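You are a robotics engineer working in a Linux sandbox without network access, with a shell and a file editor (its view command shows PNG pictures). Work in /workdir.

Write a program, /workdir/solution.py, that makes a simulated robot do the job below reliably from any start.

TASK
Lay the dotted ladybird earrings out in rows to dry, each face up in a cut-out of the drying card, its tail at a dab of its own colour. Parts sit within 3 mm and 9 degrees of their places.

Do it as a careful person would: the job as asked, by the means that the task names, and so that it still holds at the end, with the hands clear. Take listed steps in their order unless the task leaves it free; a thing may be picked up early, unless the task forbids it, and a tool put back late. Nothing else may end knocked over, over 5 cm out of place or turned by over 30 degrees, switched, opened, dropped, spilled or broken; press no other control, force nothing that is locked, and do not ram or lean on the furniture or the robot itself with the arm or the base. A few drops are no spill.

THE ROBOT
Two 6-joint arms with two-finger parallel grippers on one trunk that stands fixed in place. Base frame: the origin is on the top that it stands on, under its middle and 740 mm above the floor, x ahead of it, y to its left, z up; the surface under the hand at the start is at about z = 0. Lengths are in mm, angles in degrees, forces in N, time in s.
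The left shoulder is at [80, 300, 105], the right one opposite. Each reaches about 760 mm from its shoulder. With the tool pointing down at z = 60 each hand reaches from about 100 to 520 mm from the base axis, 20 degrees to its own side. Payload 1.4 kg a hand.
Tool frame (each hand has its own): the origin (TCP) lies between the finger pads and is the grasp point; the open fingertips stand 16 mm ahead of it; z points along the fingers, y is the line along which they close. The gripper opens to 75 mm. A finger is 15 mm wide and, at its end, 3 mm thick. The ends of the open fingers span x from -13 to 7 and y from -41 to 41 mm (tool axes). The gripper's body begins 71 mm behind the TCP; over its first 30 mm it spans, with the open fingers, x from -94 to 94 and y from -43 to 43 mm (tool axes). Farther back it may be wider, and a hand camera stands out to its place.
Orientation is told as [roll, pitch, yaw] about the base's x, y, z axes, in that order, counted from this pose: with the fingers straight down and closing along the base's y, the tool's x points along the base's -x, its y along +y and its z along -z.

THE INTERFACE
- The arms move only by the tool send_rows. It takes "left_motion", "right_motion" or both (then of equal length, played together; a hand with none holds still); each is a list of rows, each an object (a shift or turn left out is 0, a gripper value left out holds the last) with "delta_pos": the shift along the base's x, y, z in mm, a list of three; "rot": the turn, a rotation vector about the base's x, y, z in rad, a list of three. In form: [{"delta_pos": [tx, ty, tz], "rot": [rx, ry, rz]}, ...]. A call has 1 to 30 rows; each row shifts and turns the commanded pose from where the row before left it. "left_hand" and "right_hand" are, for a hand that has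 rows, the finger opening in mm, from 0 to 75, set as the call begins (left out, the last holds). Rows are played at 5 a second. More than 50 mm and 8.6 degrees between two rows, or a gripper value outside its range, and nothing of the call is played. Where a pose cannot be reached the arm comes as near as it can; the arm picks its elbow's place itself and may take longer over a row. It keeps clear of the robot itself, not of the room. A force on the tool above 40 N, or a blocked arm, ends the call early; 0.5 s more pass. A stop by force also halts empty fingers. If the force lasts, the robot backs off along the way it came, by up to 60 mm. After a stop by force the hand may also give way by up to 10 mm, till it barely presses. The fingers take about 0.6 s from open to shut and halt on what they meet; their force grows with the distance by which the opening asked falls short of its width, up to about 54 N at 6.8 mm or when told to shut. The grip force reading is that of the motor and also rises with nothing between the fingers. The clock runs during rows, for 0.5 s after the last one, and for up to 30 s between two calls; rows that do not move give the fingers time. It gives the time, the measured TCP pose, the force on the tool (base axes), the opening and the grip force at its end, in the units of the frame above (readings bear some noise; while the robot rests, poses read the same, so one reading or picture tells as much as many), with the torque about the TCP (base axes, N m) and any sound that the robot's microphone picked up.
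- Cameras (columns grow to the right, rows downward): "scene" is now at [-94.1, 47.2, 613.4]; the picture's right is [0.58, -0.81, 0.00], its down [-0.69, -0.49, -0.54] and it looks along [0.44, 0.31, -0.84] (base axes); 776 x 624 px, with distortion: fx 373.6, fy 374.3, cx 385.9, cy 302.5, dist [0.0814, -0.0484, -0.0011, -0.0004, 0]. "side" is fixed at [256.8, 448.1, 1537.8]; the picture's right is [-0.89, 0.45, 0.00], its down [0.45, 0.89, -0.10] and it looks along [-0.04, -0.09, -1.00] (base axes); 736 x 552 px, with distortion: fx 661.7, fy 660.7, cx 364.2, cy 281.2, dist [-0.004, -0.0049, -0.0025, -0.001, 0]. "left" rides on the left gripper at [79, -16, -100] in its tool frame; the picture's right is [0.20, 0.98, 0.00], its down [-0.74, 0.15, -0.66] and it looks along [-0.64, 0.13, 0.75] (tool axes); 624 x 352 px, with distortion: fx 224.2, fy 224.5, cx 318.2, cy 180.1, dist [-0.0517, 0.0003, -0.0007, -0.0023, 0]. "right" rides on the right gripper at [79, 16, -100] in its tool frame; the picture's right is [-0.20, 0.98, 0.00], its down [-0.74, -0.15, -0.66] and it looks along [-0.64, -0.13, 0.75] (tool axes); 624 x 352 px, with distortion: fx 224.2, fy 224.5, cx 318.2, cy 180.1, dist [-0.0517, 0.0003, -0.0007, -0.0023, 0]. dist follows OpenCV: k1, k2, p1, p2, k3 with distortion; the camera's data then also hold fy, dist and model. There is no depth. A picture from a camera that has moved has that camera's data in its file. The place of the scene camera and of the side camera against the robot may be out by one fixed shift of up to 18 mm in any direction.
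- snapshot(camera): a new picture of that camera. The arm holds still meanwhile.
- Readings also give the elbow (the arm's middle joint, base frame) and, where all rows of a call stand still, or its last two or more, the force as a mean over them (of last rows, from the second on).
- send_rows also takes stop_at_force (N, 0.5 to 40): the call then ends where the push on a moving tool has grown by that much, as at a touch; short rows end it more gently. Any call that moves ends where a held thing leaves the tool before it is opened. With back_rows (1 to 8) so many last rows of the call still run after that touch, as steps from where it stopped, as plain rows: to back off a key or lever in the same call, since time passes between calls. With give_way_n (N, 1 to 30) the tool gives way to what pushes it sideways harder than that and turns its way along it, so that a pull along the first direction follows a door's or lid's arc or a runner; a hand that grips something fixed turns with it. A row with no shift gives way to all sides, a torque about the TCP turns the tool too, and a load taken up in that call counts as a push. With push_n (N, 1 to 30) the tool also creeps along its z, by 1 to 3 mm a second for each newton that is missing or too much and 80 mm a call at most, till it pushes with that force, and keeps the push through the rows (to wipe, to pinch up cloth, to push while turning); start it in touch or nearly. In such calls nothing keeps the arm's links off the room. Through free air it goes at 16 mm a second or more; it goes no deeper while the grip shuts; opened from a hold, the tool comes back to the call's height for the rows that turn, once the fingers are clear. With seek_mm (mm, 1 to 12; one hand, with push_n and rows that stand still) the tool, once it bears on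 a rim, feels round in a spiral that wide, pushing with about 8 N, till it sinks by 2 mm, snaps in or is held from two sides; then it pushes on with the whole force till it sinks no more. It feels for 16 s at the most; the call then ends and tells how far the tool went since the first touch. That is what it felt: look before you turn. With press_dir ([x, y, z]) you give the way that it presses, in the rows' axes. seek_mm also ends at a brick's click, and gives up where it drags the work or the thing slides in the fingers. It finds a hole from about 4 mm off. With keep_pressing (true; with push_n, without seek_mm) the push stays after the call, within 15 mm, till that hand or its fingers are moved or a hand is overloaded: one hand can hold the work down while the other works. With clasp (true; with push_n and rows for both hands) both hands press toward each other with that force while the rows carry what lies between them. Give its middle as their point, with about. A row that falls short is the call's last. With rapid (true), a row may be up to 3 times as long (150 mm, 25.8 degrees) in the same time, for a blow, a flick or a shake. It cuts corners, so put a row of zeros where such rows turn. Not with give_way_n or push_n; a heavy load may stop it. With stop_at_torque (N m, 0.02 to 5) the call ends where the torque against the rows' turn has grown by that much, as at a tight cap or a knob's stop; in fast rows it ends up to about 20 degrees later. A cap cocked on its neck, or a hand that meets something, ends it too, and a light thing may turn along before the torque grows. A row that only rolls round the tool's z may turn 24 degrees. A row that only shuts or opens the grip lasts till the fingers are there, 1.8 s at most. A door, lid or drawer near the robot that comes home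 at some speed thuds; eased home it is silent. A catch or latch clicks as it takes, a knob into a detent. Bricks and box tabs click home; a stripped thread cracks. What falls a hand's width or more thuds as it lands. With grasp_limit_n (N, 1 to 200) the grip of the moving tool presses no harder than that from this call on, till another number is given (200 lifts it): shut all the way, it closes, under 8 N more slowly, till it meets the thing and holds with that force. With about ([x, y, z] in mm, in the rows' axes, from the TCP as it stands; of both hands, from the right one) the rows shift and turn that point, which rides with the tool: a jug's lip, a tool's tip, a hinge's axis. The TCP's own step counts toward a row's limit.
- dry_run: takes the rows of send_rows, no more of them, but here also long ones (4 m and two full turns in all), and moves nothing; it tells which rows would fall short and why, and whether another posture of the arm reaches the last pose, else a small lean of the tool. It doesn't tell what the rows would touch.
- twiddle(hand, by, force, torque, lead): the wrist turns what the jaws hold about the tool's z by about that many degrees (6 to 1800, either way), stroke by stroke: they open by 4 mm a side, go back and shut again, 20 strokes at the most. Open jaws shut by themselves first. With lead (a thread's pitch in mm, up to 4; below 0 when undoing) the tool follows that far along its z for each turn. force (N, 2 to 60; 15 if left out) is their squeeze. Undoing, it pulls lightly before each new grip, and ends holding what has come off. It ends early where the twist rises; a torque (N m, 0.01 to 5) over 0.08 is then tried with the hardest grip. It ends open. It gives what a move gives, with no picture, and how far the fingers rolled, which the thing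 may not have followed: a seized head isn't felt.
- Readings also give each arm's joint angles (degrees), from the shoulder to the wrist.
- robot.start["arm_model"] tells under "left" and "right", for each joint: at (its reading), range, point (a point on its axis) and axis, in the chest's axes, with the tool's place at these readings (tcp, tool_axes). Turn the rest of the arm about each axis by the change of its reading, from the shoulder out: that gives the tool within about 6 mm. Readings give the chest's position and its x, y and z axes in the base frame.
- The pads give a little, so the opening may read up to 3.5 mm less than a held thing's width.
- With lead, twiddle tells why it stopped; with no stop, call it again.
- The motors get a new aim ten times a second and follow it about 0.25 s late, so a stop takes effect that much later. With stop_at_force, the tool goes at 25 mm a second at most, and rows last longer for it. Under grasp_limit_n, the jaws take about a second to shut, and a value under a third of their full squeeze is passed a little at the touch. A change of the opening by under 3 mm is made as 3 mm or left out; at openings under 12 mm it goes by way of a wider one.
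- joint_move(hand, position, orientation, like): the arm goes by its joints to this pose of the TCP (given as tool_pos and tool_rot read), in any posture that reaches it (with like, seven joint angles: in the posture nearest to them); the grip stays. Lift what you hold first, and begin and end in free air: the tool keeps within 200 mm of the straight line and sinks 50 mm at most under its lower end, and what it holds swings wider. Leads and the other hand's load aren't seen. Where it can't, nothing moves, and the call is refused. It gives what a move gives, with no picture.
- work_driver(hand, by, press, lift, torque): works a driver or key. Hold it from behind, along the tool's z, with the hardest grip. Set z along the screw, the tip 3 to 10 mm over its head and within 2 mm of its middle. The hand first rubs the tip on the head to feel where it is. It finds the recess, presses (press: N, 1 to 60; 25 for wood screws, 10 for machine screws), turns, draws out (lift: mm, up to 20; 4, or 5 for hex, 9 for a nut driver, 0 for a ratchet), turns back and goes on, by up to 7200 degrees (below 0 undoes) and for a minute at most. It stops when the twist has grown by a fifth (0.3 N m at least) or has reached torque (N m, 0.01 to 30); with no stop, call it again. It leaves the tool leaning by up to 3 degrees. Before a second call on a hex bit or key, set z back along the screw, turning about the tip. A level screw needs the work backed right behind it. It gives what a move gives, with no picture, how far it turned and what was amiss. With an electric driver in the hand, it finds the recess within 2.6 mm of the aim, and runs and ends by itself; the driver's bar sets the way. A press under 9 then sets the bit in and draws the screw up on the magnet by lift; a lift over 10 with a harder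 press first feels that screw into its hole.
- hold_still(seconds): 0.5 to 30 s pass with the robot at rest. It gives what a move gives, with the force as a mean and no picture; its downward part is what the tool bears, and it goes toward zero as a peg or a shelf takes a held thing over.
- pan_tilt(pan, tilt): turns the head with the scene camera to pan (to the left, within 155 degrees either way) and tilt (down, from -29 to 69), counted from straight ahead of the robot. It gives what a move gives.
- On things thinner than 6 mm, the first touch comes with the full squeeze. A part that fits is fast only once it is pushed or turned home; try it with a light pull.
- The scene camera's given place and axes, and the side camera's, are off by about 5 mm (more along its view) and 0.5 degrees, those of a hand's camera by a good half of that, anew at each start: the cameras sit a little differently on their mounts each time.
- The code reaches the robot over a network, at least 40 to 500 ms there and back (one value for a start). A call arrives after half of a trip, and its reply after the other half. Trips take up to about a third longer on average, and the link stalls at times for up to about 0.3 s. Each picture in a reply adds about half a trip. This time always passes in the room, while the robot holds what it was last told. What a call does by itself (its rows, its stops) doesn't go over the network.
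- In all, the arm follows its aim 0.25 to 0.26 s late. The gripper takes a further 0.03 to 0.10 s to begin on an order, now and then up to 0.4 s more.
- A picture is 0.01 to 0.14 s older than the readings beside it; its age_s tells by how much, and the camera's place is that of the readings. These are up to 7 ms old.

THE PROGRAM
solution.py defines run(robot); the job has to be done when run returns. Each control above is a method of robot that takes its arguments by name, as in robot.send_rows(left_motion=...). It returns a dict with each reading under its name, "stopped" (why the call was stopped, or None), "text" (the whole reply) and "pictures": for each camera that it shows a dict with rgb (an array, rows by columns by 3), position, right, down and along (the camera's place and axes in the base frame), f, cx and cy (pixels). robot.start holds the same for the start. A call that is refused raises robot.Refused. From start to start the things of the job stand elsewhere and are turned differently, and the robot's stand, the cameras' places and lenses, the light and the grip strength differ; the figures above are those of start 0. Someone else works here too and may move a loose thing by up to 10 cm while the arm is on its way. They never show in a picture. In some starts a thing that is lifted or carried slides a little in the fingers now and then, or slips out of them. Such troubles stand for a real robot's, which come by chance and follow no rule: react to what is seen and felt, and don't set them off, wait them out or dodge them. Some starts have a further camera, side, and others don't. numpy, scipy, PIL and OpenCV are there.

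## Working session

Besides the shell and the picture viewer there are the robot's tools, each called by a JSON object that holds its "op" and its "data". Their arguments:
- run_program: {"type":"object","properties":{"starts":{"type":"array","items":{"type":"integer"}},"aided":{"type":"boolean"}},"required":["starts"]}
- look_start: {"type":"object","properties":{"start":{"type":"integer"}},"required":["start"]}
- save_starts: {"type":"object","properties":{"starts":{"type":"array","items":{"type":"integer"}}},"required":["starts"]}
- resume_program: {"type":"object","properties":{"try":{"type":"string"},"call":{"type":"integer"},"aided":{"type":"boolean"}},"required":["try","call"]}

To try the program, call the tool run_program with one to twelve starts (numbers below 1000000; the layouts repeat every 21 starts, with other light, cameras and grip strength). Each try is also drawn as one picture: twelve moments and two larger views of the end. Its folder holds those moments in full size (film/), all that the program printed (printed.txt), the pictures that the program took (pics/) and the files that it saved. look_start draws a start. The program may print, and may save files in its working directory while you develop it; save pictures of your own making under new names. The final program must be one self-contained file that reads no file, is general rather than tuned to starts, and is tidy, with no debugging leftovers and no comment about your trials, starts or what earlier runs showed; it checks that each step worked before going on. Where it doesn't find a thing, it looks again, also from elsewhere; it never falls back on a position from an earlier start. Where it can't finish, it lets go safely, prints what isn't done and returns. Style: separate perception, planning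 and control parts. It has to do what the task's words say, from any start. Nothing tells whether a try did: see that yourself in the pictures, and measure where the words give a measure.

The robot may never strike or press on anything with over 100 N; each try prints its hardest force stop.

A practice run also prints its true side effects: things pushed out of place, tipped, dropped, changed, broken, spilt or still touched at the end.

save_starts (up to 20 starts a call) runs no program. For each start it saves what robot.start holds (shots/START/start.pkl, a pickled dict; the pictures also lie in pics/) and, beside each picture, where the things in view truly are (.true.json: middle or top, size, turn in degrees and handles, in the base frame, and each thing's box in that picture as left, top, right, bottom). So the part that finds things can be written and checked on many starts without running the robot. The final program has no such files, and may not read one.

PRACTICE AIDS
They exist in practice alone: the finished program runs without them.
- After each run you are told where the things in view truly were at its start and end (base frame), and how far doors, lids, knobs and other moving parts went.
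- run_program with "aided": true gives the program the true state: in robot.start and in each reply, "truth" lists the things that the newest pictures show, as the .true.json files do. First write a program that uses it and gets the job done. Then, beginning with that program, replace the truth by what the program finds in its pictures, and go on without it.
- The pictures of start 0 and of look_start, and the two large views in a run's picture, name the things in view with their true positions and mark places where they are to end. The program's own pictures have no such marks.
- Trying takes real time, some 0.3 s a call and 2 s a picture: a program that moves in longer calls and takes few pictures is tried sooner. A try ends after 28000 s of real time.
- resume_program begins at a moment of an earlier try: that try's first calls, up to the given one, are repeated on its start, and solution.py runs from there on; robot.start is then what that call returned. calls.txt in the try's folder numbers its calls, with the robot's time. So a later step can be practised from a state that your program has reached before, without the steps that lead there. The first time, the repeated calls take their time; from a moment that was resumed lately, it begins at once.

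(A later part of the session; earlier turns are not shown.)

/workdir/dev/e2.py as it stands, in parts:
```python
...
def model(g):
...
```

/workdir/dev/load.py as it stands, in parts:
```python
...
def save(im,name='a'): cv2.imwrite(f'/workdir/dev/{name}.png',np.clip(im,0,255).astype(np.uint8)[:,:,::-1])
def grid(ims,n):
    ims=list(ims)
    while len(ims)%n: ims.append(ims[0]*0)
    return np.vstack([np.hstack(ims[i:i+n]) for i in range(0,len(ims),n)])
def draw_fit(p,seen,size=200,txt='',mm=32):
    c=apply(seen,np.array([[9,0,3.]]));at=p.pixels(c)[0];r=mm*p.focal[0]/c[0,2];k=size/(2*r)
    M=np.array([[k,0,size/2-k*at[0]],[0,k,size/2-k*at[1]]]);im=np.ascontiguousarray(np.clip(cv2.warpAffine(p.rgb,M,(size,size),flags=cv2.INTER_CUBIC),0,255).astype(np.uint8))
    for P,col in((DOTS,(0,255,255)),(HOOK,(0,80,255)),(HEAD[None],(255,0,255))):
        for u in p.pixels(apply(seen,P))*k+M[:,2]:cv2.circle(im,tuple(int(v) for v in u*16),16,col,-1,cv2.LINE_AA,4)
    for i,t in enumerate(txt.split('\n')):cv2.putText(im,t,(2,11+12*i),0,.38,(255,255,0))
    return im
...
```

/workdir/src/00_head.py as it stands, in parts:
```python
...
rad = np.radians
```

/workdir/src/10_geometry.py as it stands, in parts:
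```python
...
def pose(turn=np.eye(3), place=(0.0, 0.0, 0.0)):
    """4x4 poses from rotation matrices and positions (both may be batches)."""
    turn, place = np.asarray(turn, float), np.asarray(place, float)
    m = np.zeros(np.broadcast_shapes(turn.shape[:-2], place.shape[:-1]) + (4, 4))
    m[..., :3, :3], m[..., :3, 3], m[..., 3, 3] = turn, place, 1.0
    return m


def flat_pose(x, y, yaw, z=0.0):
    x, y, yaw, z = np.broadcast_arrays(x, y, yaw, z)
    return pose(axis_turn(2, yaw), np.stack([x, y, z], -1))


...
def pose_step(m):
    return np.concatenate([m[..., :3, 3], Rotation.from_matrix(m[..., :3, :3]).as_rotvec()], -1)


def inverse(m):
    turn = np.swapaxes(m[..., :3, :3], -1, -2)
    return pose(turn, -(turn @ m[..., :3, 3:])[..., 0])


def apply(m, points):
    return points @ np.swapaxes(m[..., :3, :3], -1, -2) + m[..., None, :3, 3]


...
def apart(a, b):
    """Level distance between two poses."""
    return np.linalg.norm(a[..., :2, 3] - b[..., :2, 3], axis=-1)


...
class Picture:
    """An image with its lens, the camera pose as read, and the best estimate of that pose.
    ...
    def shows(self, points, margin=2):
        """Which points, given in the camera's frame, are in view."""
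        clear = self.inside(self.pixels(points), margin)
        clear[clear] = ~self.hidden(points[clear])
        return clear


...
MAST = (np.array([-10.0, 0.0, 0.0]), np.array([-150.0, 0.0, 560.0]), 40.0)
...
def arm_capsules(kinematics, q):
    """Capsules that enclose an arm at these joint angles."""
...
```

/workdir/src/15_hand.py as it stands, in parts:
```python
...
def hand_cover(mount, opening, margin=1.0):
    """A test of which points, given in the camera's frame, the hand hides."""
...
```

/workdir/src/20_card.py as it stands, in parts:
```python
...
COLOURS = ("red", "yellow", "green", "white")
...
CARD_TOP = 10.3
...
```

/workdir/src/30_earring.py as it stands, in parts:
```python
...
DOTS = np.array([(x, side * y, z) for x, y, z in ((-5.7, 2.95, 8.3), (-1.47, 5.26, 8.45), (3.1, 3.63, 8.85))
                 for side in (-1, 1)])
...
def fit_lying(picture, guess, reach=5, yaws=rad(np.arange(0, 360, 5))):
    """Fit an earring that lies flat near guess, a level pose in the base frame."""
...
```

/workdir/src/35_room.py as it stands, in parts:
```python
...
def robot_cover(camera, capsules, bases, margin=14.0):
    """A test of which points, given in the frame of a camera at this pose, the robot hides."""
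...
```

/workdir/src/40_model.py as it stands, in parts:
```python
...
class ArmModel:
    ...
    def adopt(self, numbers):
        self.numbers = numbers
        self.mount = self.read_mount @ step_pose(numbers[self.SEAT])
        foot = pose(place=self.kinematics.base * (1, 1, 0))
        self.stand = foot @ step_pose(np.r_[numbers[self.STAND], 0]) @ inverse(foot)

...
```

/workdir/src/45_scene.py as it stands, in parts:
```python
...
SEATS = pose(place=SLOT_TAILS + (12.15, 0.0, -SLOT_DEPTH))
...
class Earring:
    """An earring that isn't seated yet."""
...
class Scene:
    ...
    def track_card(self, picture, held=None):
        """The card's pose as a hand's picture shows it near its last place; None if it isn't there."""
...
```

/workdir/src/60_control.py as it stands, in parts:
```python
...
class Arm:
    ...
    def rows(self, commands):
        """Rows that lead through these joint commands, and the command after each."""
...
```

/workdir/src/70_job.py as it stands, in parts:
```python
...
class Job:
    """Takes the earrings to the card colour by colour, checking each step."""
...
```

```bash
cd /workdir; wc -l runs/016_start15/trace.txt; cat runs/016_start15/trace.txt | cut -c1-200 | sed -n 7,130p
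```

```text
1131 runs/016_start15/trace.txt
  55 p 14   104s    look_round
  61 p 17   110s    card (267 -53 10 -0°) dabs rryyggwwggwwrryy walls [  inf 422.5] loose 20 w402,-340 g305,338 g145,80 y165,310 g358,-335 r395,-130 r345,-260 r260,-252 w380,202 y340,258 y450,102 r240
  63 p 17   121s  lay_out 0
  63 p 17   121s   inspect red(240 -348 0 0°) h0
  66 p 18   124s    find_earring -> fit d0.69 s0.31 k0.50 h0.94 c0 0.2s
  66 p 18   124s   transfer -> T[right g(0,0,10) cost 0.6 slot 13 spot False] 0.1s
  66 p 18   124s   pick right red(236 -349 0 20°)c h0 (-0 0 17 180°)
  69 p 19   126s    find_earring -> fit d0.70 s0.38 k0.49 h0.96 c0 0.2s
  71 p 19   129s    settle 0 [-1.1   0.51  0.15 -0.09  0.04  0.16] [-1.1   0.51  0.15 -0.09  0.04  0.16]
  77 p 21   136s   seat right red(236 -349 0 20°) h1 13
  85 p 24   145s    settle 1 [-1.33  0.28  1.34 -0.   -0.29 -0.07] [-0.21 -0.    0.95 -0.13 -0.59 -0.02]
  88 p 25   149s    seat_miss -> None 0.1s
  88 p 25   149s   inspect red(260 -252 0 0°) h0
  91 p 26   152s    find_earring -> fit d0.66 s0.21 k0.43 h0.91 c0 0.3s
  91 p 26   152s   transfer -> T[right g(0,0,0) cost 0.2 slot 13 spot False] 0.1s
  91 p 26   152s   pick right red(257 -254 0 -37°)c h0 (0 0 16 180°)
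  94 p 27   156s    find_earring -> fit d0.72 s0.41 k0.47 h0.77 c0 0.3s
  96 p 27   158s    settle 0 [0.13 0.48 0.35 0.16 0.14 0.28] [0.13 0.48 0.35 0.16 0.14 0.28]
 102 p 29   165s   seat right red(258 -254 0 -37°) h1 13
 124 p 39   184s    held change [-0.08 -0.14  0.   -0.   -0.   -2.52]
 130 p 42   189s    held change [-0.05 -0.13  0.   -0.   -0.   -2.52]
 134 p 44   192s    held change [-0.14 -0.16  0.   -0.   -0.   -2.7 ]
 140 p 47   196s    settle 16 [-3.79 -1.63  4.81 -0.29  0.45  0.32] [-2.2  -0.08  4.86 -1.96  2.09  0.18]
 140 p 47   196s    ! seat Setback("the earring doesn't come to its cut-out")
 140 p 47   196s   recover red(258 -254 0 -37°) h1 Setback("the earring doesn't come to its cut-out")
 141 p 47   199s    look_round
 147 p 50   205s    put_down right red(258 -254 0 -37°) h1 (120 -140 0 24°)
 155 p 50   219s    survey
 159 p 50   230s     look_round
 165 p 53   236s     card (267 -53 10 -0°) dabs rryyggwwggwwrryy walls [  inf 422.5] loose 20 w402,-340 g305,338 g145,80 y165,310 g358,-335 r395,-130 r345,-260 r120,-141 w380,202 y340,258 y450,102 y17
 165 p 53   236s   inspect red(120 -141 0 24°) h1
 170 p 54   250s    find_earring -> fit d0.73 s0.34 k0.56 h0.90 c0 0.2s
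 170 p 54   250s   transfer -> T[right g(0,0,0) cost 0.3 slot 12 spot False] 0.1s
 170 p 54   250s   pick right red(119 -142 0 24°)c h1 (0 0 16 180°)
 173 p 55   254s    find_earring -> fit d0.81 s0.50 k0.50 h0.77 c0 0.3s
 175 p 55   256s    settle 0 [-0.31 -0.27 -0.77 -0.18  0.12 -0.07] [-0.31 -0.27 -0.77 -0.18  0.12 -0.07]
 181 p 57   263s   seat right red(119 -141 0 24°) h2 12
 189 p 60   270s    settle 1 [-0.61  0.33 -0.25  0.06 -0.07  0.12] [ 0.09 -0.23 -0.39 -0.13 -0.29  0.06]
 192 p 61   274s    seat_miss -> None 0.1s
 192 p 61   274s   inspect red(225 -108 10 0°) h1
 195 p 62   277s    find_earring -> fit d0.78 s0.28 k0.27 h0.49 c1 0.2s
 195 p 62   277s   inspect red(227 -72 10 -0°) h2
 198 p 63   280s    find_earring -> None 0.7s
 201 p 64   285s    find_earring -> None 0.4s
 201 p 64   285s   inspect red(345 -260 0 0°) h0
 204 p 65   289s    find_earring -> fit d0.73 s0.32 k0.46 h0.99 c0 0.2s
 204 p 65   289s   transfer -> T[right g(0,0,-10) cost 2.3 slot 1 spot False] 0.1s
 204 p 65   289s   pick right red(344 -259 0 -30°)c h0 (0 0 17 180°)
 207 p 66   292s    find_earring -> fit d0.74 s0.51 k0.52 h0.83 c0 0.3s
 209 p 66   295s    settle 0 [-0.56 -0.88  1.33 -0.03  0.16 -0.17] [-0.56 -0.88  1.33 -0.03  0.16 -0.17]
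 215 p 68   302s   seat right red(344 -259 0 -30°) h1 1
 231 p 75   319s    settle 5 [ 1.08  1.    4.46  0.33 -0.27 -0.09] [ 0.08  0.21 -0.06 -0.21  0.23  0.57]
 234 p 76   322s    seat_miss -> None 0.1s
 234 p 76   322s   inspect red(395 -130 0 0°) h0
 237 p 77   329s    find_earring -> fit d0.65 s0.27 k0.43 h1.00 c0 0.2s
 237 p 77   329s   transfer -> T[right g(180,-13,10) cost 3.9 slot 1 spot False] 0.1s
 237 p 77   329s   pick right red(392 -129 0 -20°)c h0 (0 -0 17 -13°)
 240 p 78   332s    find_earring -> fit d0.72 s0.37 k0.51 h1.00 c0 0.2s
 243 p 78   336s    settle 1 [ 1.58  2.22 -0.66 -0.12 -0.09 -0.05] [-0.77 -1.39 -0.91 -0.92  0.45 -0.28]
 249 p 80   344s   seat right red(392 -129 0 -20°) h1 1
 252 p 81   347s    held change [-0.03 -0.02  0.    0.    0.   -4.18]
 252 p 81   347s    ! seat Setback('the earring has slid in the fingers')
 252 p 81   347s   recover red(392 -129 0 -20°) h1 Setback('the earring has slid in the fingers')
 252 p 81   347s    look_round
 258 p 84   354s    put_down right red(392 -129 0 -20°) h1 (120 -80 0 168°)
 268 p 84   374s    survey
 272 p 84   386s     look_round
 278 p 87   392s     card (268 -54 10 -0°) dabs rryyggwwggwwrryy walls [  inf 422.5] loose 20 w402,-340 g305,338 g145,80 y165,310 g358,-335 r119,-81 w380,202 y340,258 y450,102 y172,168 w460,330 w420,-
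 278 p 87   392s   inspect red(119 -81 0 169°) h1
 283 p 88   407s    find_earring -> fit d0.73 s0.44 k0.61 h1.00 c0 0.3s
 283 p 88   407s   transfer -> T[right g(180,-13,0) cost 2.5 slot 1 spot False] 0.1s
 283 p 88   407s   pick right red(118 -82 0 168°)c h1 (0 0 16 -13°)
 286 p 89   410s    find_earring -> fit d0.72 s0.40 k0.71 h1.00 c0 0.3s
 289 p 89   414s    settle 1 [ 1.56  0.09  0.86  0.09 -0.11  0.18] [-0.48  0.34  0.46  0.18  0.39 -0.38]
 295 p 91   421s   seat right red(118 -81 0 168°) h2 1
 335 p109   458s    settle 16 [-0.48 -1.83  4.89 -0.09  0.05 -0.08] [ 0.77  1.18  4.86 -0.35  0.26 -0.84]
 335 p109   458s    ! seat Setback("the earring doesn't come to its cut-out")
 335 p109   458s   recover red(118 -81 0 168°) h2 Setback("the earring doesn't come to its cut-out")
 336 p109   460s    look_round
 342 p112   466s    put_down right red(118 -81 0 168°) h2 (120 -80 0 -96°)
 350 p112   483s    survey
 354 p112   494s     look_round
 360 p115   500s     card (267 -53 10 -0°) dabs rryyggwwggwwrryy walls [  inf 422.5] loose 20 w402,-340 g305,338 g145,80 y165,310 g358,-335 r119,-81 w380,202 y340,258 y450,102 y172,168 w460,330 w420,-
 360 p115   500s   inspect red(119 -81 0 -96°) h2
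 365 p116   515s    find_earring -> fit d0.65 s0.44 k0.61 h0.86 c0 0.2s
 365 p116   515s   transfer -> T[right g(180,-13,0) cost 2.4 slot 1 spot False] 0.1s
 365 p116   515s   pick right red(119 -81 0 -97°)c h2 (0 0 16 -13°)
 368 p117   520s    find_earring -> fit d0.70 s0.42 k0.65 h1.00 c0 0.2s
 371 p117   524s    settle 1 [-1.97  0.05 -0.66 -0.19 -0.21 -0.22] [ 0.48 -0.24 -0.19 -0.2  -0.71  0.11]
 377 p119   531s   seat right red(119 -80 0 -97°) h3 1
 415 p137   564s    settle 16 [-1.11 -0.19  4.66 -0.    0.08  0.04] [ 0.55  0.95  4.61 -0.27 -0.27 -0.07]
 415 p137   564s    ! seat Setback("the earring doesn't come to its cut-out")
 415 p137   564s   recover red(119 -80 0 -97°) h3 Setback("the earring doesn't come to its cut-out")
 416 p137   566s    look_round
 422 p140   573s    put_down right red(119 -80 0 -97°) h3 (120 -80 0 -96°)
 430 p140   590s    survey
 434 p140   601s     look_round
 440 p143   607s     card (267 -53 10 0°) dabs rryyggwwggwwrryy walls [  inf 422.5] loose 20 w402,-340 g305,338 g145,80 y165,310 g358,-335 r120,-79 w380,202 y340,258 y450,102 y172,168 w460,330 w420,-2
 440 p143   607s   inspect red(120 -79 0 -96°) h3
 445 p144   622s    find_earring -> fit d0.63 s0.49 k0.62 h0.88 c0 0.3s
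 445 p144   622s   transfer -> T[right g(180,-13,0) cost 2.5 slot 1 spot False] 0.1s
 445 p144   622s   pick right red(118 -80 0 -96°)c h3 (0 0 16 -13°)
 448 p145   626s    find_earring -> fit d0.75 s0.42 k0.63 h0.95 c0 0.3s
 450 p145   629s    settle 0 [ 0.8  -0.22 -0.08 -0.13 -0.38 -0.09] [ 0.8  -0.22 -0.08 -0.13 -0.38 -0.09]
 456 p147   636s   seat right red(119 -79 0 -96°) h4 1
 459 p148   642s    held change [-0.07  0.07  0.   -0.    0.    2.03]
 476 p156   656s    held change [ 0.05 -0.03  0.    0.    0.   -2.05]
 478 p157   657s    held change [ 0.16 -0.08  0.    0.   -0.   -2.13]
 480 p158   659s    held change [-0.12 -0.1   0.    0.   -0.   -2.04]
 482 p159   660s    held change [-0.   -0.01  0.    0.    0.   -2.15]
 484 p160   662s    held change [-0.02  0.01  0.    0.    0.   -2.02]
 486 p161   663s    held change [ 0.28 -0.11  0.    0.    0.   -2.41]
 488 p162   665s    held change [ 0.28 -0.05  0.    0.    0.   -2.37]
 490 p163   666s    held change [ 0.22 -0.03  0.    0.    0.   -2.2 ]
 492 p164   668s    held change [ 0.31 -0.05  0.    0.    0.   -2.36]
 494 p165   669s    held change [ 0.2   0.    0.    0.   -0.   -2.35]
 494 p165   669s    settle 16 [-1.69  0.61  4.56 -0.17  0.04  0.26] [ 0.63  1.36  4.61 -2.22  0.41 -1.14]
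 494 p165   669s    ! seat Setback("the earring doesn't come to its cut-out")
 494 p165   669s   recover red(119 -79 0 -96°) h4 Setback("the earring doesn't come to its cut-out")
 495 p165   672s    look_round
 501 p168   678s    put_down right red(119 -79 0 -96°) h4 (120 -80 0 -96°)
 509 p168   694s    survey
 513 p168   705s     look_round
 519 p171   711s     card (266 -52 10 0°) dabs rryyggwwggwwrryy walls [  inf 422.5] loose 21 w402,-340 g305,338 g145,80 y165,310 g358,-335 r119,-80 w380,202 y340,258 y450,102 y172,168 w460,330 w420,-2
```

```bash
cd /workdir; ls runs/016_start15/pics | head -12; ls runs/016_start15/pics | wc -l; du -sh runs/016_start15; cat >> dev/load.py <<'E'
class FakeRobot:
    def __init__(s,st): s.start=st
class Run:
    def __init__(s,name):
        s.dir=(glob.glob(f'/workdir/runs/{name}') or sorted(glob.glob(f'/workdir/runs/{name}*')))[0];s.log=pickle.load(open(s.dir+'/log.pkl','rb'));s.start=s.log[0][1]
        s.files=sorted((f for f in glob.glob(s.dir+'/pics/*.png') if not f.split('/')[-1].startswith('000_')),key=lambda f:int(f.split('/')[-1].split('_')[0]))
        s.info={l[1]:l[2] for l in s.log if l[0]=='pic'};s.trace=open(s.dir+'/trace.txt').read().split('\n')
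    def job(s,i):
        d=s.info[i];j=Job(FakeRobot(s.start));sc=j.scene;sc.card,sc.filled,sc.votes,sc.head.numbers=d['card'],d['filled'].copy(),d['votes'].copy(),d['head'];sc.loose=[Earring(*e) for e in d['loose']]
        for a,x in zip(j.arms,d['arms']):
            a.model.adopt(x['numbers']);a.read,a.command,a.held,a.opening,a.parked,a.calibrated=[x[k] for k in 'read command held opening parked calibrated'.split()]
        return j
    def pic(s,i):
        d=s.info[i];p=Picture.__new__(Picture);f=s.files[i-1] if i else s.dir+'/pics/000_scene.png';assert d['cam'] in f.split('/')[-1],(f,d['cam'])
        p.rgb=cv2.imread(f)[:,:,::-1].astype('f');p.focal,p.centre,p.dist,p.read_pose,p.pose,p.neutral=[d[k] for k in 'focal centre dist read_pose pose neutral'.split()];j=s.job(i);p.job=j;p.cam=d['cam'];p.truth=d['truth'];p.i=i
        if d['cam']=='scene':
            p.hidden=robot_cover(p.pose,[MAST]+[c for a in j.arms for c in arm_capsules(a.kinematics,a.links)],[a.kinematics.base for a in j.arms])
        else:
            p.arm=j.arms[d['cam']=='right'];p.hidden=hand_cover(p.arm.model.mount,p.arm.opening)
        return p
    def at(s,word): return [(int(l[6:].split()[0]),l) for l in s.trace if word in l and l[5:6]=='p']
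def label(im,t):
    im=np.ascontiguousarray(np.clip(im,0,255).astype(np.uint8));cv2.putText(im,str(t),(3,14),0,.5,(255,255,0));return im
E
cat > dev/v7.py <<'E'
exec(open('/workdir/dev/load.py').read())
R=Run(sys.argv[1]);save(grid([label(cv2.resize(R.pic(int(i)).rgb,(624,352)),i) for i in sys.argv[2:]],3))
E
python3 dev/v7.py 016 21 22 24 25 30 61 62 63 64; python3 - <<'E'
import re
t=open('/workdir/runs/016_start15/trace.txt').read().split('\n')
from collections import Counter
print(Counter(re.sub(r'^.{17}\s*','',l)[:90] for l in t if ' ! ' in l).most_common())
for l in t:
    if 'REPLY' in l or 'SOUND' in l or ' cal ' in l: print(l[:260])
E
```

```text
000_left.json
000_left.png
000_right.json
000_right.png
000_scene.json
000_scene.png
000_side.json
000_side.png
014_scene.json
014_scene.png
016_scene.json
016_scene.png
3038
705M	runs/016_start15
[('! seat Setback("the earring doesn\'t come to its cut-out")', 20), ("! inspect Unreachable('no clear way was found')", 14), ("! seat Setback('the earring has slid in the fingers')", 2), ("! survey Halted('the arm fell short')", 2), ("! search Halted('stopped in row 20 (right hand): the arm was blocked (forearm on something", 1), ("! pick Unreachable('the arm would fall short')", 1), ("! pick Halted('the arm fell short')", 1), ('! look_round Setback("the card isn\'t to be seen")', 1), ("! search Halted('the arm fell short')", 1), ("! recover Halted('the arm fell short')", 1), ("! lay_out Halted('the arm fell short')", 1)]
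  51 p 14    91s   cal [0.63 0.47 0.62 1.08 0.96 0.69 0.89 1.78 0.56 0.67 0.46] [ 0.48 -0.23 -0.29  0.11  0.63 -0.4  -1.6   0.27  0.1  -0.36 -0.18 -0.15  0.08 -0.17 -0.43 -0.41  0.06  0.77 -0.3  -0.85  0.19 -0.86  0.04 -0.8  -0.2  -0.29  0.4  -0.52]
1069 p362  1476s     cal [1.2  0.85 0.36 1.35 1.97 0.71 1.34 0.85 0.56 0.75 0.54] [ 0.67 -0.1   0.53  0.91  1.    0.09 -0.66 -0.28  0.25 -0.05 -0.66 -0.4  -0.04 -0.35 -0.34 -0.28 -0.01  1.42 -0.27 -0.83  0.31 -1.3   0.18  1.48  1.4  -1.15 -0.43 -0.61]
1691 p511  2848s    REPLY send_rows ('stopped in row 20 (right hand): the arm was blocked (forearm on something outside); the commanded pose is now the measured one', ['left_ft_force: [-0.2, -1.1, 0.4]', 'left_finger_force: 0.0', 'right_ft_force: [3.4, -1.3, 1
2066 p604  3666s    REPLY dry_run left hand would fall short: row 2, 3 (row 2: the arm would meet the robot's body; short by 9.0 mm and 0.0 degrees; another posture of the arm reaches the last pose)
2083 p608  3710s    REPLY send_rows (None, ['left_ft_force: [3.8, -2.2, 2.7]', 'left_finger_force: 0.3', "left hand out of reach, approached as far as the arm can: row 30 (row 30: the arm would meet the robot's body; short by 3.0 mm and 1.0 degrees)", 'right_f
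2098 p611  3741s    REPLY dry_run left hand would fall short: row 21 (row 21: the arm would meet the robot's body; short by 4.0 mm and 2.0 degrees; another posture of the arm reaches the last pose)
3159 p969  5294s     REPLY dry_run left hand would fall short: row 11, 12 (row 11: the arm would meet the robot's body; short by 14.0 mm and 5.0 degrees; another posture of the arm reaches the last pose)
3160 p969  5294s     REPLY dry_run left hand would fall short: row 12, 13 (row 12: the arm would meet the robot's body; short by 8.0 mm and 2.0 degrees; another posture of the arm reaches the last pose)
3347 p1015  5700s     REPLY send_rows (None, ['left_ft_force: [0.0, -0.9, -1.9]', 'left_finger_force: 0.0', 'right_ft_force: [-1.5, -2.2, 3.1]', 'right_finger_force: 0.0', "right hand out of reach, approached as far as the arm can: row 10 (row 10: the arm woul
3808 p1128  6712s    REPLY dry_run right hand would fall short: row 14 (row 14: the arm can't take that pose from this posture; short by 4.0 mm and 2.0 degrees; another posture of the arm reaches the last pose)
5208 p1476  9617s    REPLY dry_run right hand would fall short: row 19, 29, 30 (row 19: the arm would meet the robot's body; short by 15.0 mm and 3.0 degrees; no clear posture reaches the last pose from here)
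5211 p1476  9625s    REPLY dry_run right hand would fall short: row 16, 17, 18, 19 (row 16: the arm would meet the robot's body; short by 14.0 mm and 4.0 degrees; no clear posture reaches the last pose from here)
5214 p1476  9632s    REPLY dry_run right hand would fall short: row 2, 3, 4, 5 (row 2: the arm would meet the robot's body; short by 5.0 mm and 1.0 degrees; no clear posture reaches the last pose from here)
5231 p1479  9673s    REPLY dry_run right hand would fall short: row 20, 21, 22 (row 20: the arm would meet the robot's body; short by 9.0 mm and 2.0 degrees; no clear posture reaches the last pose from here)
5234 p1479  9680s    REPLY dry_run right hand would fall short: row 19, 20, 21 (row 19: the arm would meet the robot's body; short by 9.0 mm and 2.0 degrees; no clear posture reaches the last pose from here)
5237 p1479  9688s    REPLY dry_run right hand would fall short: row 1, 2, 3 (row 1: the arm would meet the robot's body; short by 15.0 mm and 6.0 degrees; no clear posture reaches the last pose from here)
5252 p1482  9721s    REPLY dry_run right hand would fall short: row 29 (row 29: the arm would meet the robot's body; short by 24.0 mm and 6.0 degrees; another posture of the arm reaches the last pose)
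5255 p1482  9730s    REPLY dry_run right hand would fall short: row 10, 11, 12, 13, 14 (row 10: the arm would meet the robot's body; short by 16.0 mm and 6.0 degrees; no clear posture reaches the last pose from here)
5258 p1482  9737s    REPLY dry_run right hand would fall short: row 14, 15, 16, 17 (row 14: the arm would meet the robot's body; short by 15.0 mm and 4.0 degrees; no clear posture reaches the last pose from here)
5275 p1485  9777s    REPLY dry_run right hand would fall short: row 15, 16, 17, 18, 19 (row 15: the arm would meet the robot's body; short by 14.0 mm and 3.0 degrees; no clear posture reaches the last pose from here)
5278 p1485  9784s    REPLY dry_run right hand would fall short: row 2, 3, 4, 5 (row 2: the arm would meet the robot's body; short by 4.0 mm and 1.0 degrees; no clear posture reaches the last pose from here)
5281 p1485  9791s    REPLY dry_run right hand would fall short: row 22, 23, 24, 25 (row 22: the arm would meet the robot's body; short by 15.0 mm and 3.0 degrees; no clear posture reaches the last pose from here)
5298 p1488  9832s    REPLY dry_run right hand would fall short: row 13, 14, 15, 16 (row 13: the arm would meet the robot's body; short by 11.0 mm and 3.0 degrees; no clear posture reaches the last pose from here)
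5301 p1488  9839s    REPLY dry_run right hand would fall short: row 3, 4, 5, 6 (row 3: the arm would meet the robot's body; short by 3.0 mm and 1.0 degrees; no clear posture reaches the last pose from here)
5304 p1488  9846s    REPLY dry_run right hand would fall short: row 3, 4, 5 (row 3: the arm would meet the robot's body; short by 21.0 mm and 5.0 degrees; no clear posture reaches the last pose from here)
5319 p1491  9879s    REPLY dry_run right hand would fall short: row 28, 29, 30 (row 28: the arm would meet the robot's body; short by 12.0 mm and 3.0 degrees; another posture of the arm reaches the last pose)
5322 p1491  9887s    REPLY dry_run right hand would fall short: row 23, 24, 25, 26, 27 (row 23: the arm would meet the robot's body; short by 11.0 mm and 3.0 degrees; no clear posture reaches the last pose from here)
5325 p1491  9895s    REPLY dry_run right hand would fall short: row 9, 10, 11, 12, 13 (row 9: the arm would meet the robot's body; short by 7.0 mm and 2.0 degrees; no clear posture reaches the last pose from here)
5342 p1494  9934s    REPLY dry_run right hand would fall short: row 12, 13, 14, 15 (row 12: the arm would meet the robot's body; short by 13.0 mm and 4.0 degrees; no clear posture reaches the last pose from here)
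5345 p1494  9942s    REPLY dry_run right hand would fall short: row 16, 17, 18, 19 (row 16: the arm would meet the robot's body; short by 6.0 mm and 1.0 degrees; no clear posture reaches the last pose from here)
5348 p1494  9950s    REPLY dry_run right hand would fall short: row 5, 6, 7 (row 5: the arm would meet the robot's body; short by 26.0 mm and 6.0 degrees; no clear posture reaches the last pose from here)
5365 p1497  9991s    REPLY dry_run right hand would fall short: row 15, 16, 17, 18 (row 15: the arm would meet the robot's body; short by 20.0 mm and 5.0 degrees; no clear posture reaches the last pose from here)
5368 p1497  9999s    REPLY dry_run right hand would fall short: row 7, 8, 9, 10 (row 7: the arm would meet the robot's body; short by 14.0 mm and 3.0 degrees; no clear posture reaches the last pose from here)
5371 p1497 10006s    REPLY dry_run right hand would fall short: row 11, 12, 13, 14 (row 11: the arm would meet the robot's body; short by 7.0 mm and 1.0 degrees; no clear posture reaches the last pose from here)
5388 p1500 10046s    REPLY dry_run right hand would fall short: row 14, 15, 16, 17 (row 14: the arm would meet the robot's body; short by 21.0 mm and 4.0 degrees; no clear posture reaches the last pose from here)
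5391 p1500 10053s    REPLY dry_run right hand would fall short: row 8, 9, 10, 11, 12 (row 8: the arm would meet the robot's body; short by 16.0 mm and 5.0 degrees; no clear posture reaches the last pose from here)
5394 p1500 10061s    REPLY dry_run right hand would fall short: row 20, 21, 22, 23 (row 20: the arm would meet the robot's body; short by 22.0 mm and 5.0 degrees; no clear posture reaches the last pose from here)
5411 p1503 10102s    REPLY dry_run right hand would fall short: row 12, 13, 14, 15, 16, 17, 18, 19, 20, 21 (row 12: the arm would meet the robot's body; short by 12.0 mm and 3.0 degrees; no clear posture reaches the last pose from here)
5414 p1503 10109s    REPLY dry_run right hand would fall short: row 17, 18, 19, 20, 21 (row 17: the arm would meet the robot's body; short by 22.0 mm and 7.0 degrees; no clear posture reaches the last pose from here)
5417 p1503 10117s    REPLY dry_run right hand would fall short: row 6, 7, 8, 9, 10 (row 6: the arm would meet the robot's body; short by 10.0 mm and 3.0 degrees; no clear posture reaches the last pose from here)
5432 p1506 10154s    REPLY dry_run right hand would fall short: row 11, 12, 13, 14 (row 11: the arm would meet the robot's body; short by 13.0 mm and 3.0 degrees; no clear posture reaches the last pose from here)
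5435 p1506 10161s    REPLY dry_run right hand would fall short: row 17, 18, 19 (row 17: the arm would meet the robot's body; short by 29.0 mm and 5.0 degrees; no clear posture reaches the last pose from here)
5438 p1506 10168s    REPLY dry_run right hand would fall short: row 4, 5, 6 (row 4: the arm would meet the robot's body; short by 25.0 mm and 5.0 degrees; no clear posture reaches the last pose from here)
5455 p1509 10210s    REPLY dry_run right hand would fall short: row 4, 5, 6, 7, 8, 9 (row 4: the arm would meet the robot's body; short by 4.0 mm and 1.0 degrees; no clear posture reaches the last pose from here)
5458 p1509 10217s    REPLY dry_run right hand would fall short: row 20, 21, 22, 23, 24 (row 20: the arm would meet the robot's body; short by 5.0 mm and 1.0 degrees; no clear posture reaches the last pose from here)
5461 p1509 10224s    REPLY dry_run right hand would fall short: row 4, 5, 6 (row 4: the arm would meet the robot's body; short by 27.0 mm and 5.0 degrees; no clear posture reaches the last pose from here)
5478 p1512 10264s    REPLY dry_run right hand would fall short: row 18, 19, 20 (row 18: the arm would meet the robot's body; short by 12.0 mm and 2.0 degrees; no clear posture reaches the last pose from here)
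5481 p1512 10271s    REPLY dry_run right hand would fall short: row 7, 8, 9, 10, 11 (row 7: the arm would meet the robot's body; short by 7.0 mm and 3.0 degrees; no clear posture reaches the last pose from here)
5484 p1512 10279s    REPLY dry_run right hand would fall short: row 3, 4, 5, 7 (row 3: the arm would meet the robot's body; short by 7.0 mm and 2.0 degrees; no clear posture reaches the last pose from here)
5501 p1515 10319s    REPLY dry_run right hand would fall short: row 21, 22, 23 (row 21: the arm would meet the robot's body; short by 21.0 mm and 6.0 degrees; no clear posture reaches the last pose from here)
5506 p1515 10333s    REPLY dry_run right hand would fall short: row 3, 4, 5 (row 3: the arm would meet the robot's body; short by 24.0 mm and 7.0 degrees; no clear posture reaches the last pose from here)
5509 p1515 10340s    REPLY dry_run right hand would fall short: row 22, 23, 24 (row 22: the arm would meet the robot's body; short by 21.0 mm and 7.0 degrees; no clear posture reaches the last pose from here)
5511 p1515 10348s     REPLY send_rows (None, ['left_ft_force: [-0.3, -0.6, 0.4]', 'left_finger_force: 0.0', 'right_ft_force: [2.0, -0.6, -2.5]', 'right_finger_force: 0.0', "right hand out of reach, approached as far as the arm can: row 30 (row 30: the arm can'
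```

View /workdir/dev/a.png

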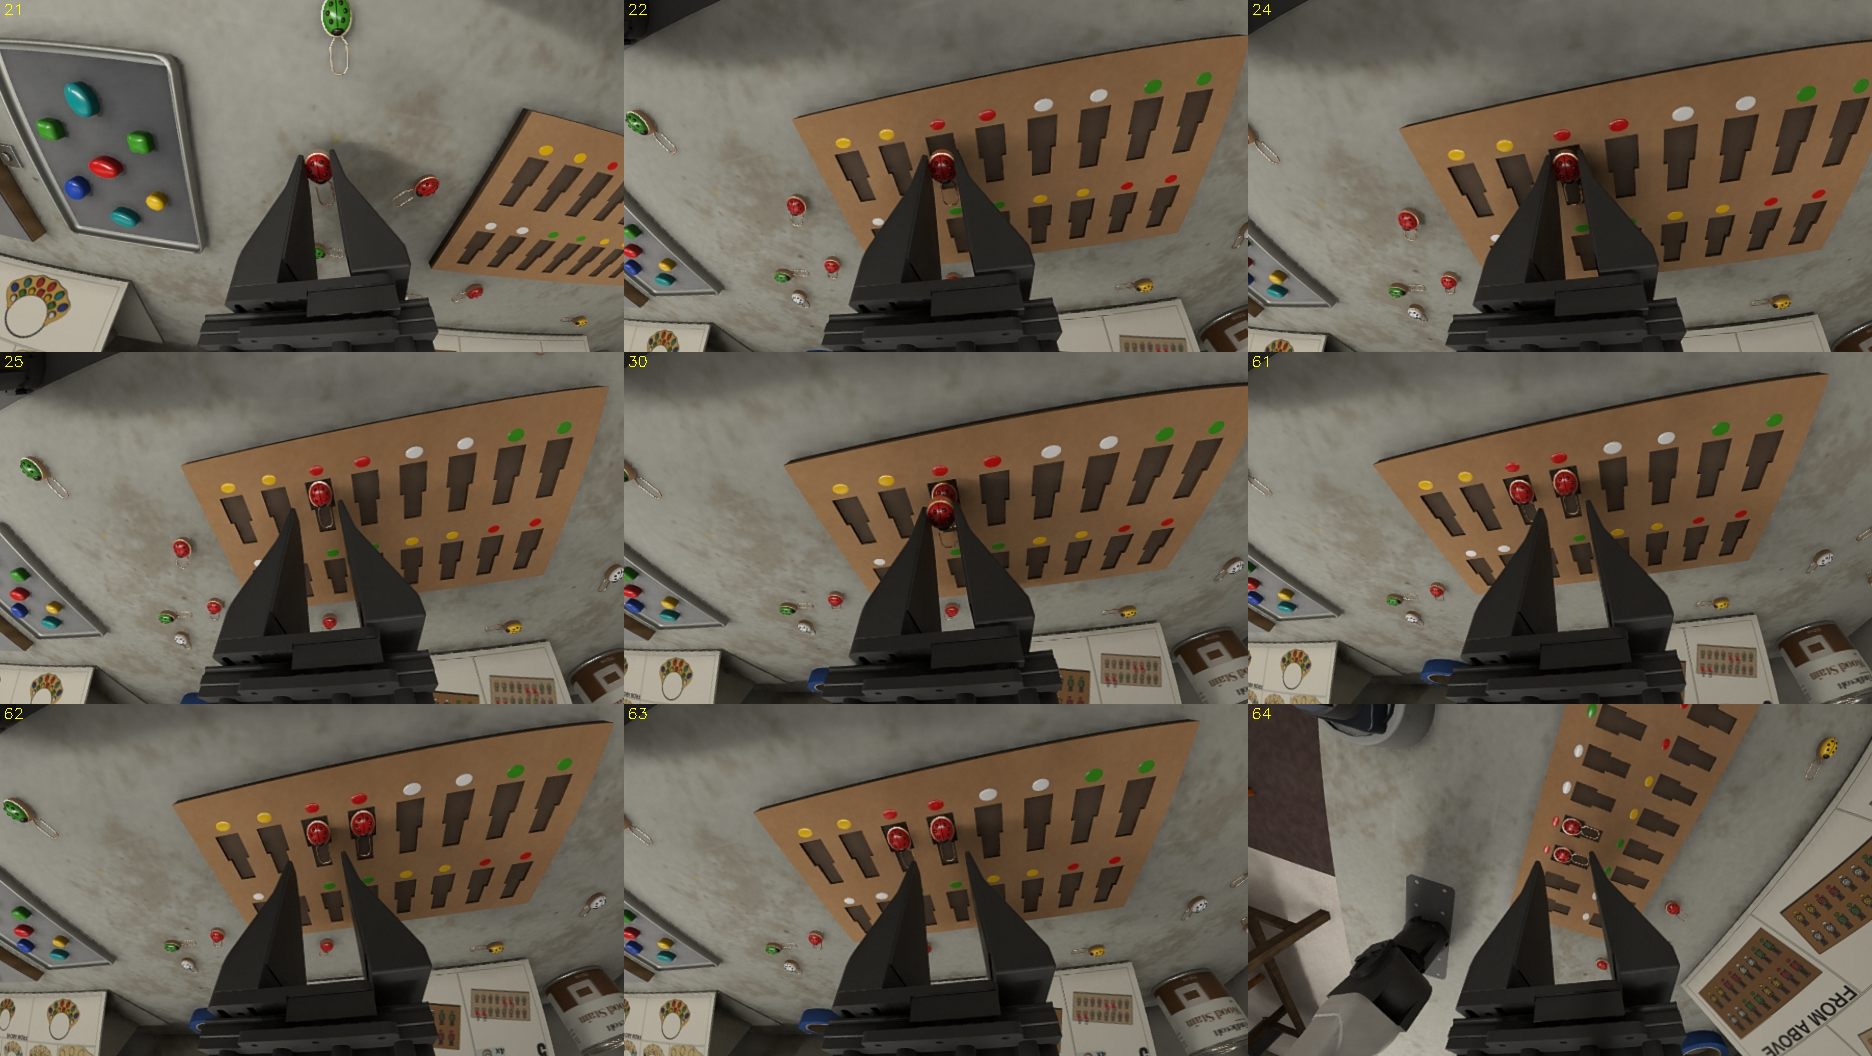

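```bash
cd /workdir; cat >> dev/load.py <<'E'
def true_card(T):
    c=[t for t in T or [] if 'card' in t['name']];return flat_pose(*c[0]['centre'][:2],rad(c[0]['yaw']+90),CARD_TOP) if c else None
def true_ears(T):
    return [(flat_pose(*t['centre'][:2],rad(t['yaw']+90),t['centre'][2]-5)@pose(place=(-11,0,0)),COLOURS.index(t['name'].split()[0]),t) for t in T or [] if 'lady' in t['name']]
E
cat > dev/q1.py <<'E'
exec(open('/workdir/dev/load.py').read())
R=Run('016');out=[]
for i,d in R.info.items():
    if d['cam']=='scene' or i<18 or i%2:continue
    a=d['arms'][d['cam']=='right']
    if a['held'] is not None or a['opening']>40:continue
    C=true_card(d['truth'])
    if C is None:continue
    p=R.pic(i);sc=p.job.scene;seats=sc.card@SEATS
    near=[s for s in range(16) if apart(seats[s],p.arm.tool)<60]
    if not near:continue
    card=sc.track_card(p)
    if card is None:print('lost',i);continue
    for s in near:
        seat=card@SEATS[s];seen=inverse(p.pose)@seat
        if not p.shows(apply(seen,DOTS)).all():continue
        E=[(e,c,t) for e,c,t in true_ears(d['truth']) if apart(e,C@SEATS[s])<16]
        lab='empty' if not E else 'seated' if len(E)==1 and E[0][2]['centre'][2]==13 and E[0][2]['tilt']==0 else 'off'
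        out.append((i,s,lab,seat,E[0][1] if E else -1,pose_step(inverse(C@SEATS[s])@E[0][0]) if E else None))
pickle.dump(out,open('/workdir/dev/seatset.pkl','wb'))
from collections import Counter;print(Counter((o[2],o[4]) for o in out))
E
time python3 dev/q1.py; cat > dev/q2.py <<'E'
exec(open('/workdir/dev/load.py').read())
R=Run('016');S=pickle.load(open('/workdir/dev/seatset.pkl','rb'));rows=[];ims=[]
for i,s,lab,seat,c,tm in S:
    p=R.pic(i);f=fit_lying(p,seat,5,rad(np.arange(-15,16,5)))
    if f is None:continue
    m=pose_step(inverse(seat)@p.pose@f.seen)[[0,1,5]]*[1,1,57.3];rows.append((lab,c,f.dots,f.seam,f.hook,f.head,f.colour==c,*m,f.seen[2,3]))
    if lab!='empty':ims.append(draw_fit(p,f.seen,150,'%d %s\nd%.2f k%.2f h%.2f\n%.1f %.1f %.1f'%(i,lab,f.dots,f.hook,f.head,*m)))
for key in sorted(set(r[:2] for r in rows)):
    A=np.array([r[2:] for r in rows if r[:2]==key],float);print(key,len(A));print(np.percentile(A,[0,5,50,95,100],0))
save(grid(ims[::max(1,len(ims)//72)][:72],12))
E
time python3 dev/q2.py
```

```text
Counter({('empty', -1): 51, ('seated', 0): 15, ('seated', 2): 12, ('off', 1): 5, ('seated', 1): 4})
('empty', -1) 51
[[  0.03   0.     0.01   0.     0.    -8.1   -7.68 -26.72 148.12]
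 [  0.04   0.     0.01   0.2    0.    -6.66  -5.96 -23.97 155.85]
 [  0.12   0.1    0.02   0.65   0.    -4.71  -3.58  -0.54 236.94]
 [  0.89   0.71   0.06   1.     0.     5.38   7.18  18.2  265.82]
 [  1.03   1.25   0.09   1.     0.     6.73   8.68  18.61 274.51]]
('off', 1) 5
[[  0.85   0.03   0.06   0.43   1.    -1.2   -3.82 -17.88 167.49]
 [  0.87   0.06   0.06   0.54   1.    -1.18  -3.03 -14.72 170.71]
 [  0.99   0.57   0.09   1.     1.    -0.92   0.13  -1.16 223.11]
 [  1.19   0.65   0.16   1.     1.     3.39   0.36   0.04 225.44]
 [  1.23   0.67   0.18   1.     1.     4.45   0.37   0.3  225.46]]
('seated', 0) 15
[[  0.46   0.04   0.02   0.83   0.    -1.22  -6.13  -4.35 147.31]
 [  0.56   0.06   0.02   0.83   0.    -0.23  -5.51  -2.27 159.59]
 [  0.68   0.16   0.05   0.96   1.     3.11  -0.76   8.52 239.34]
 [  0.77   0.31   0.1    1.     1.     8.8    3.86  34.06 267.66]
 [  0.77   0.32   0.14   1.     1.     9.21   4.23  34.08 270.75]]
('seated', 1) 4
[[  0.47   0.06   0.02   0.84   1.    -0.51  -0.17  -0.36 164.16]
 [  0.5    0.07   0.03   0.87   1.    -0.49  -0.15  -0.32 165.38]
 [  0.64   0.19   0.04   1.     1.    -0.37  -0.01   0.22 176.52]
 [  0.68   0.28   0.04   1.     1.    -0.33   0.07   0.63 193.38]
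 [  0.68   0.29   0.04   1.     1.    -0.33   0.09   0.65 195.61]]
('seated', 2) 12
[[  0.45   0.04   0.01   0.66   0.    -0.72  -6.28  -1.96 170.12]
 [  0.49   0.09   0.01   0.75   0.55  -0.69  -2.94  -1.49 170.67]
 [  0.75   0.2    0.06   0.97   1.    -0.07   0.27   0.93 191.28]
 [  0.93   0.75   0.12   1.     1.     3.23   0.62   8.49 261.83]
 [  0.99   0.76   0.15   1.     1.     6.35   0.69  16.21 272.75]]
real	0m7.803s
user	0m7.167s
sys	0m0.571s

real	0m10.279s
user	0m10.095s
sys	0m0.386s
```

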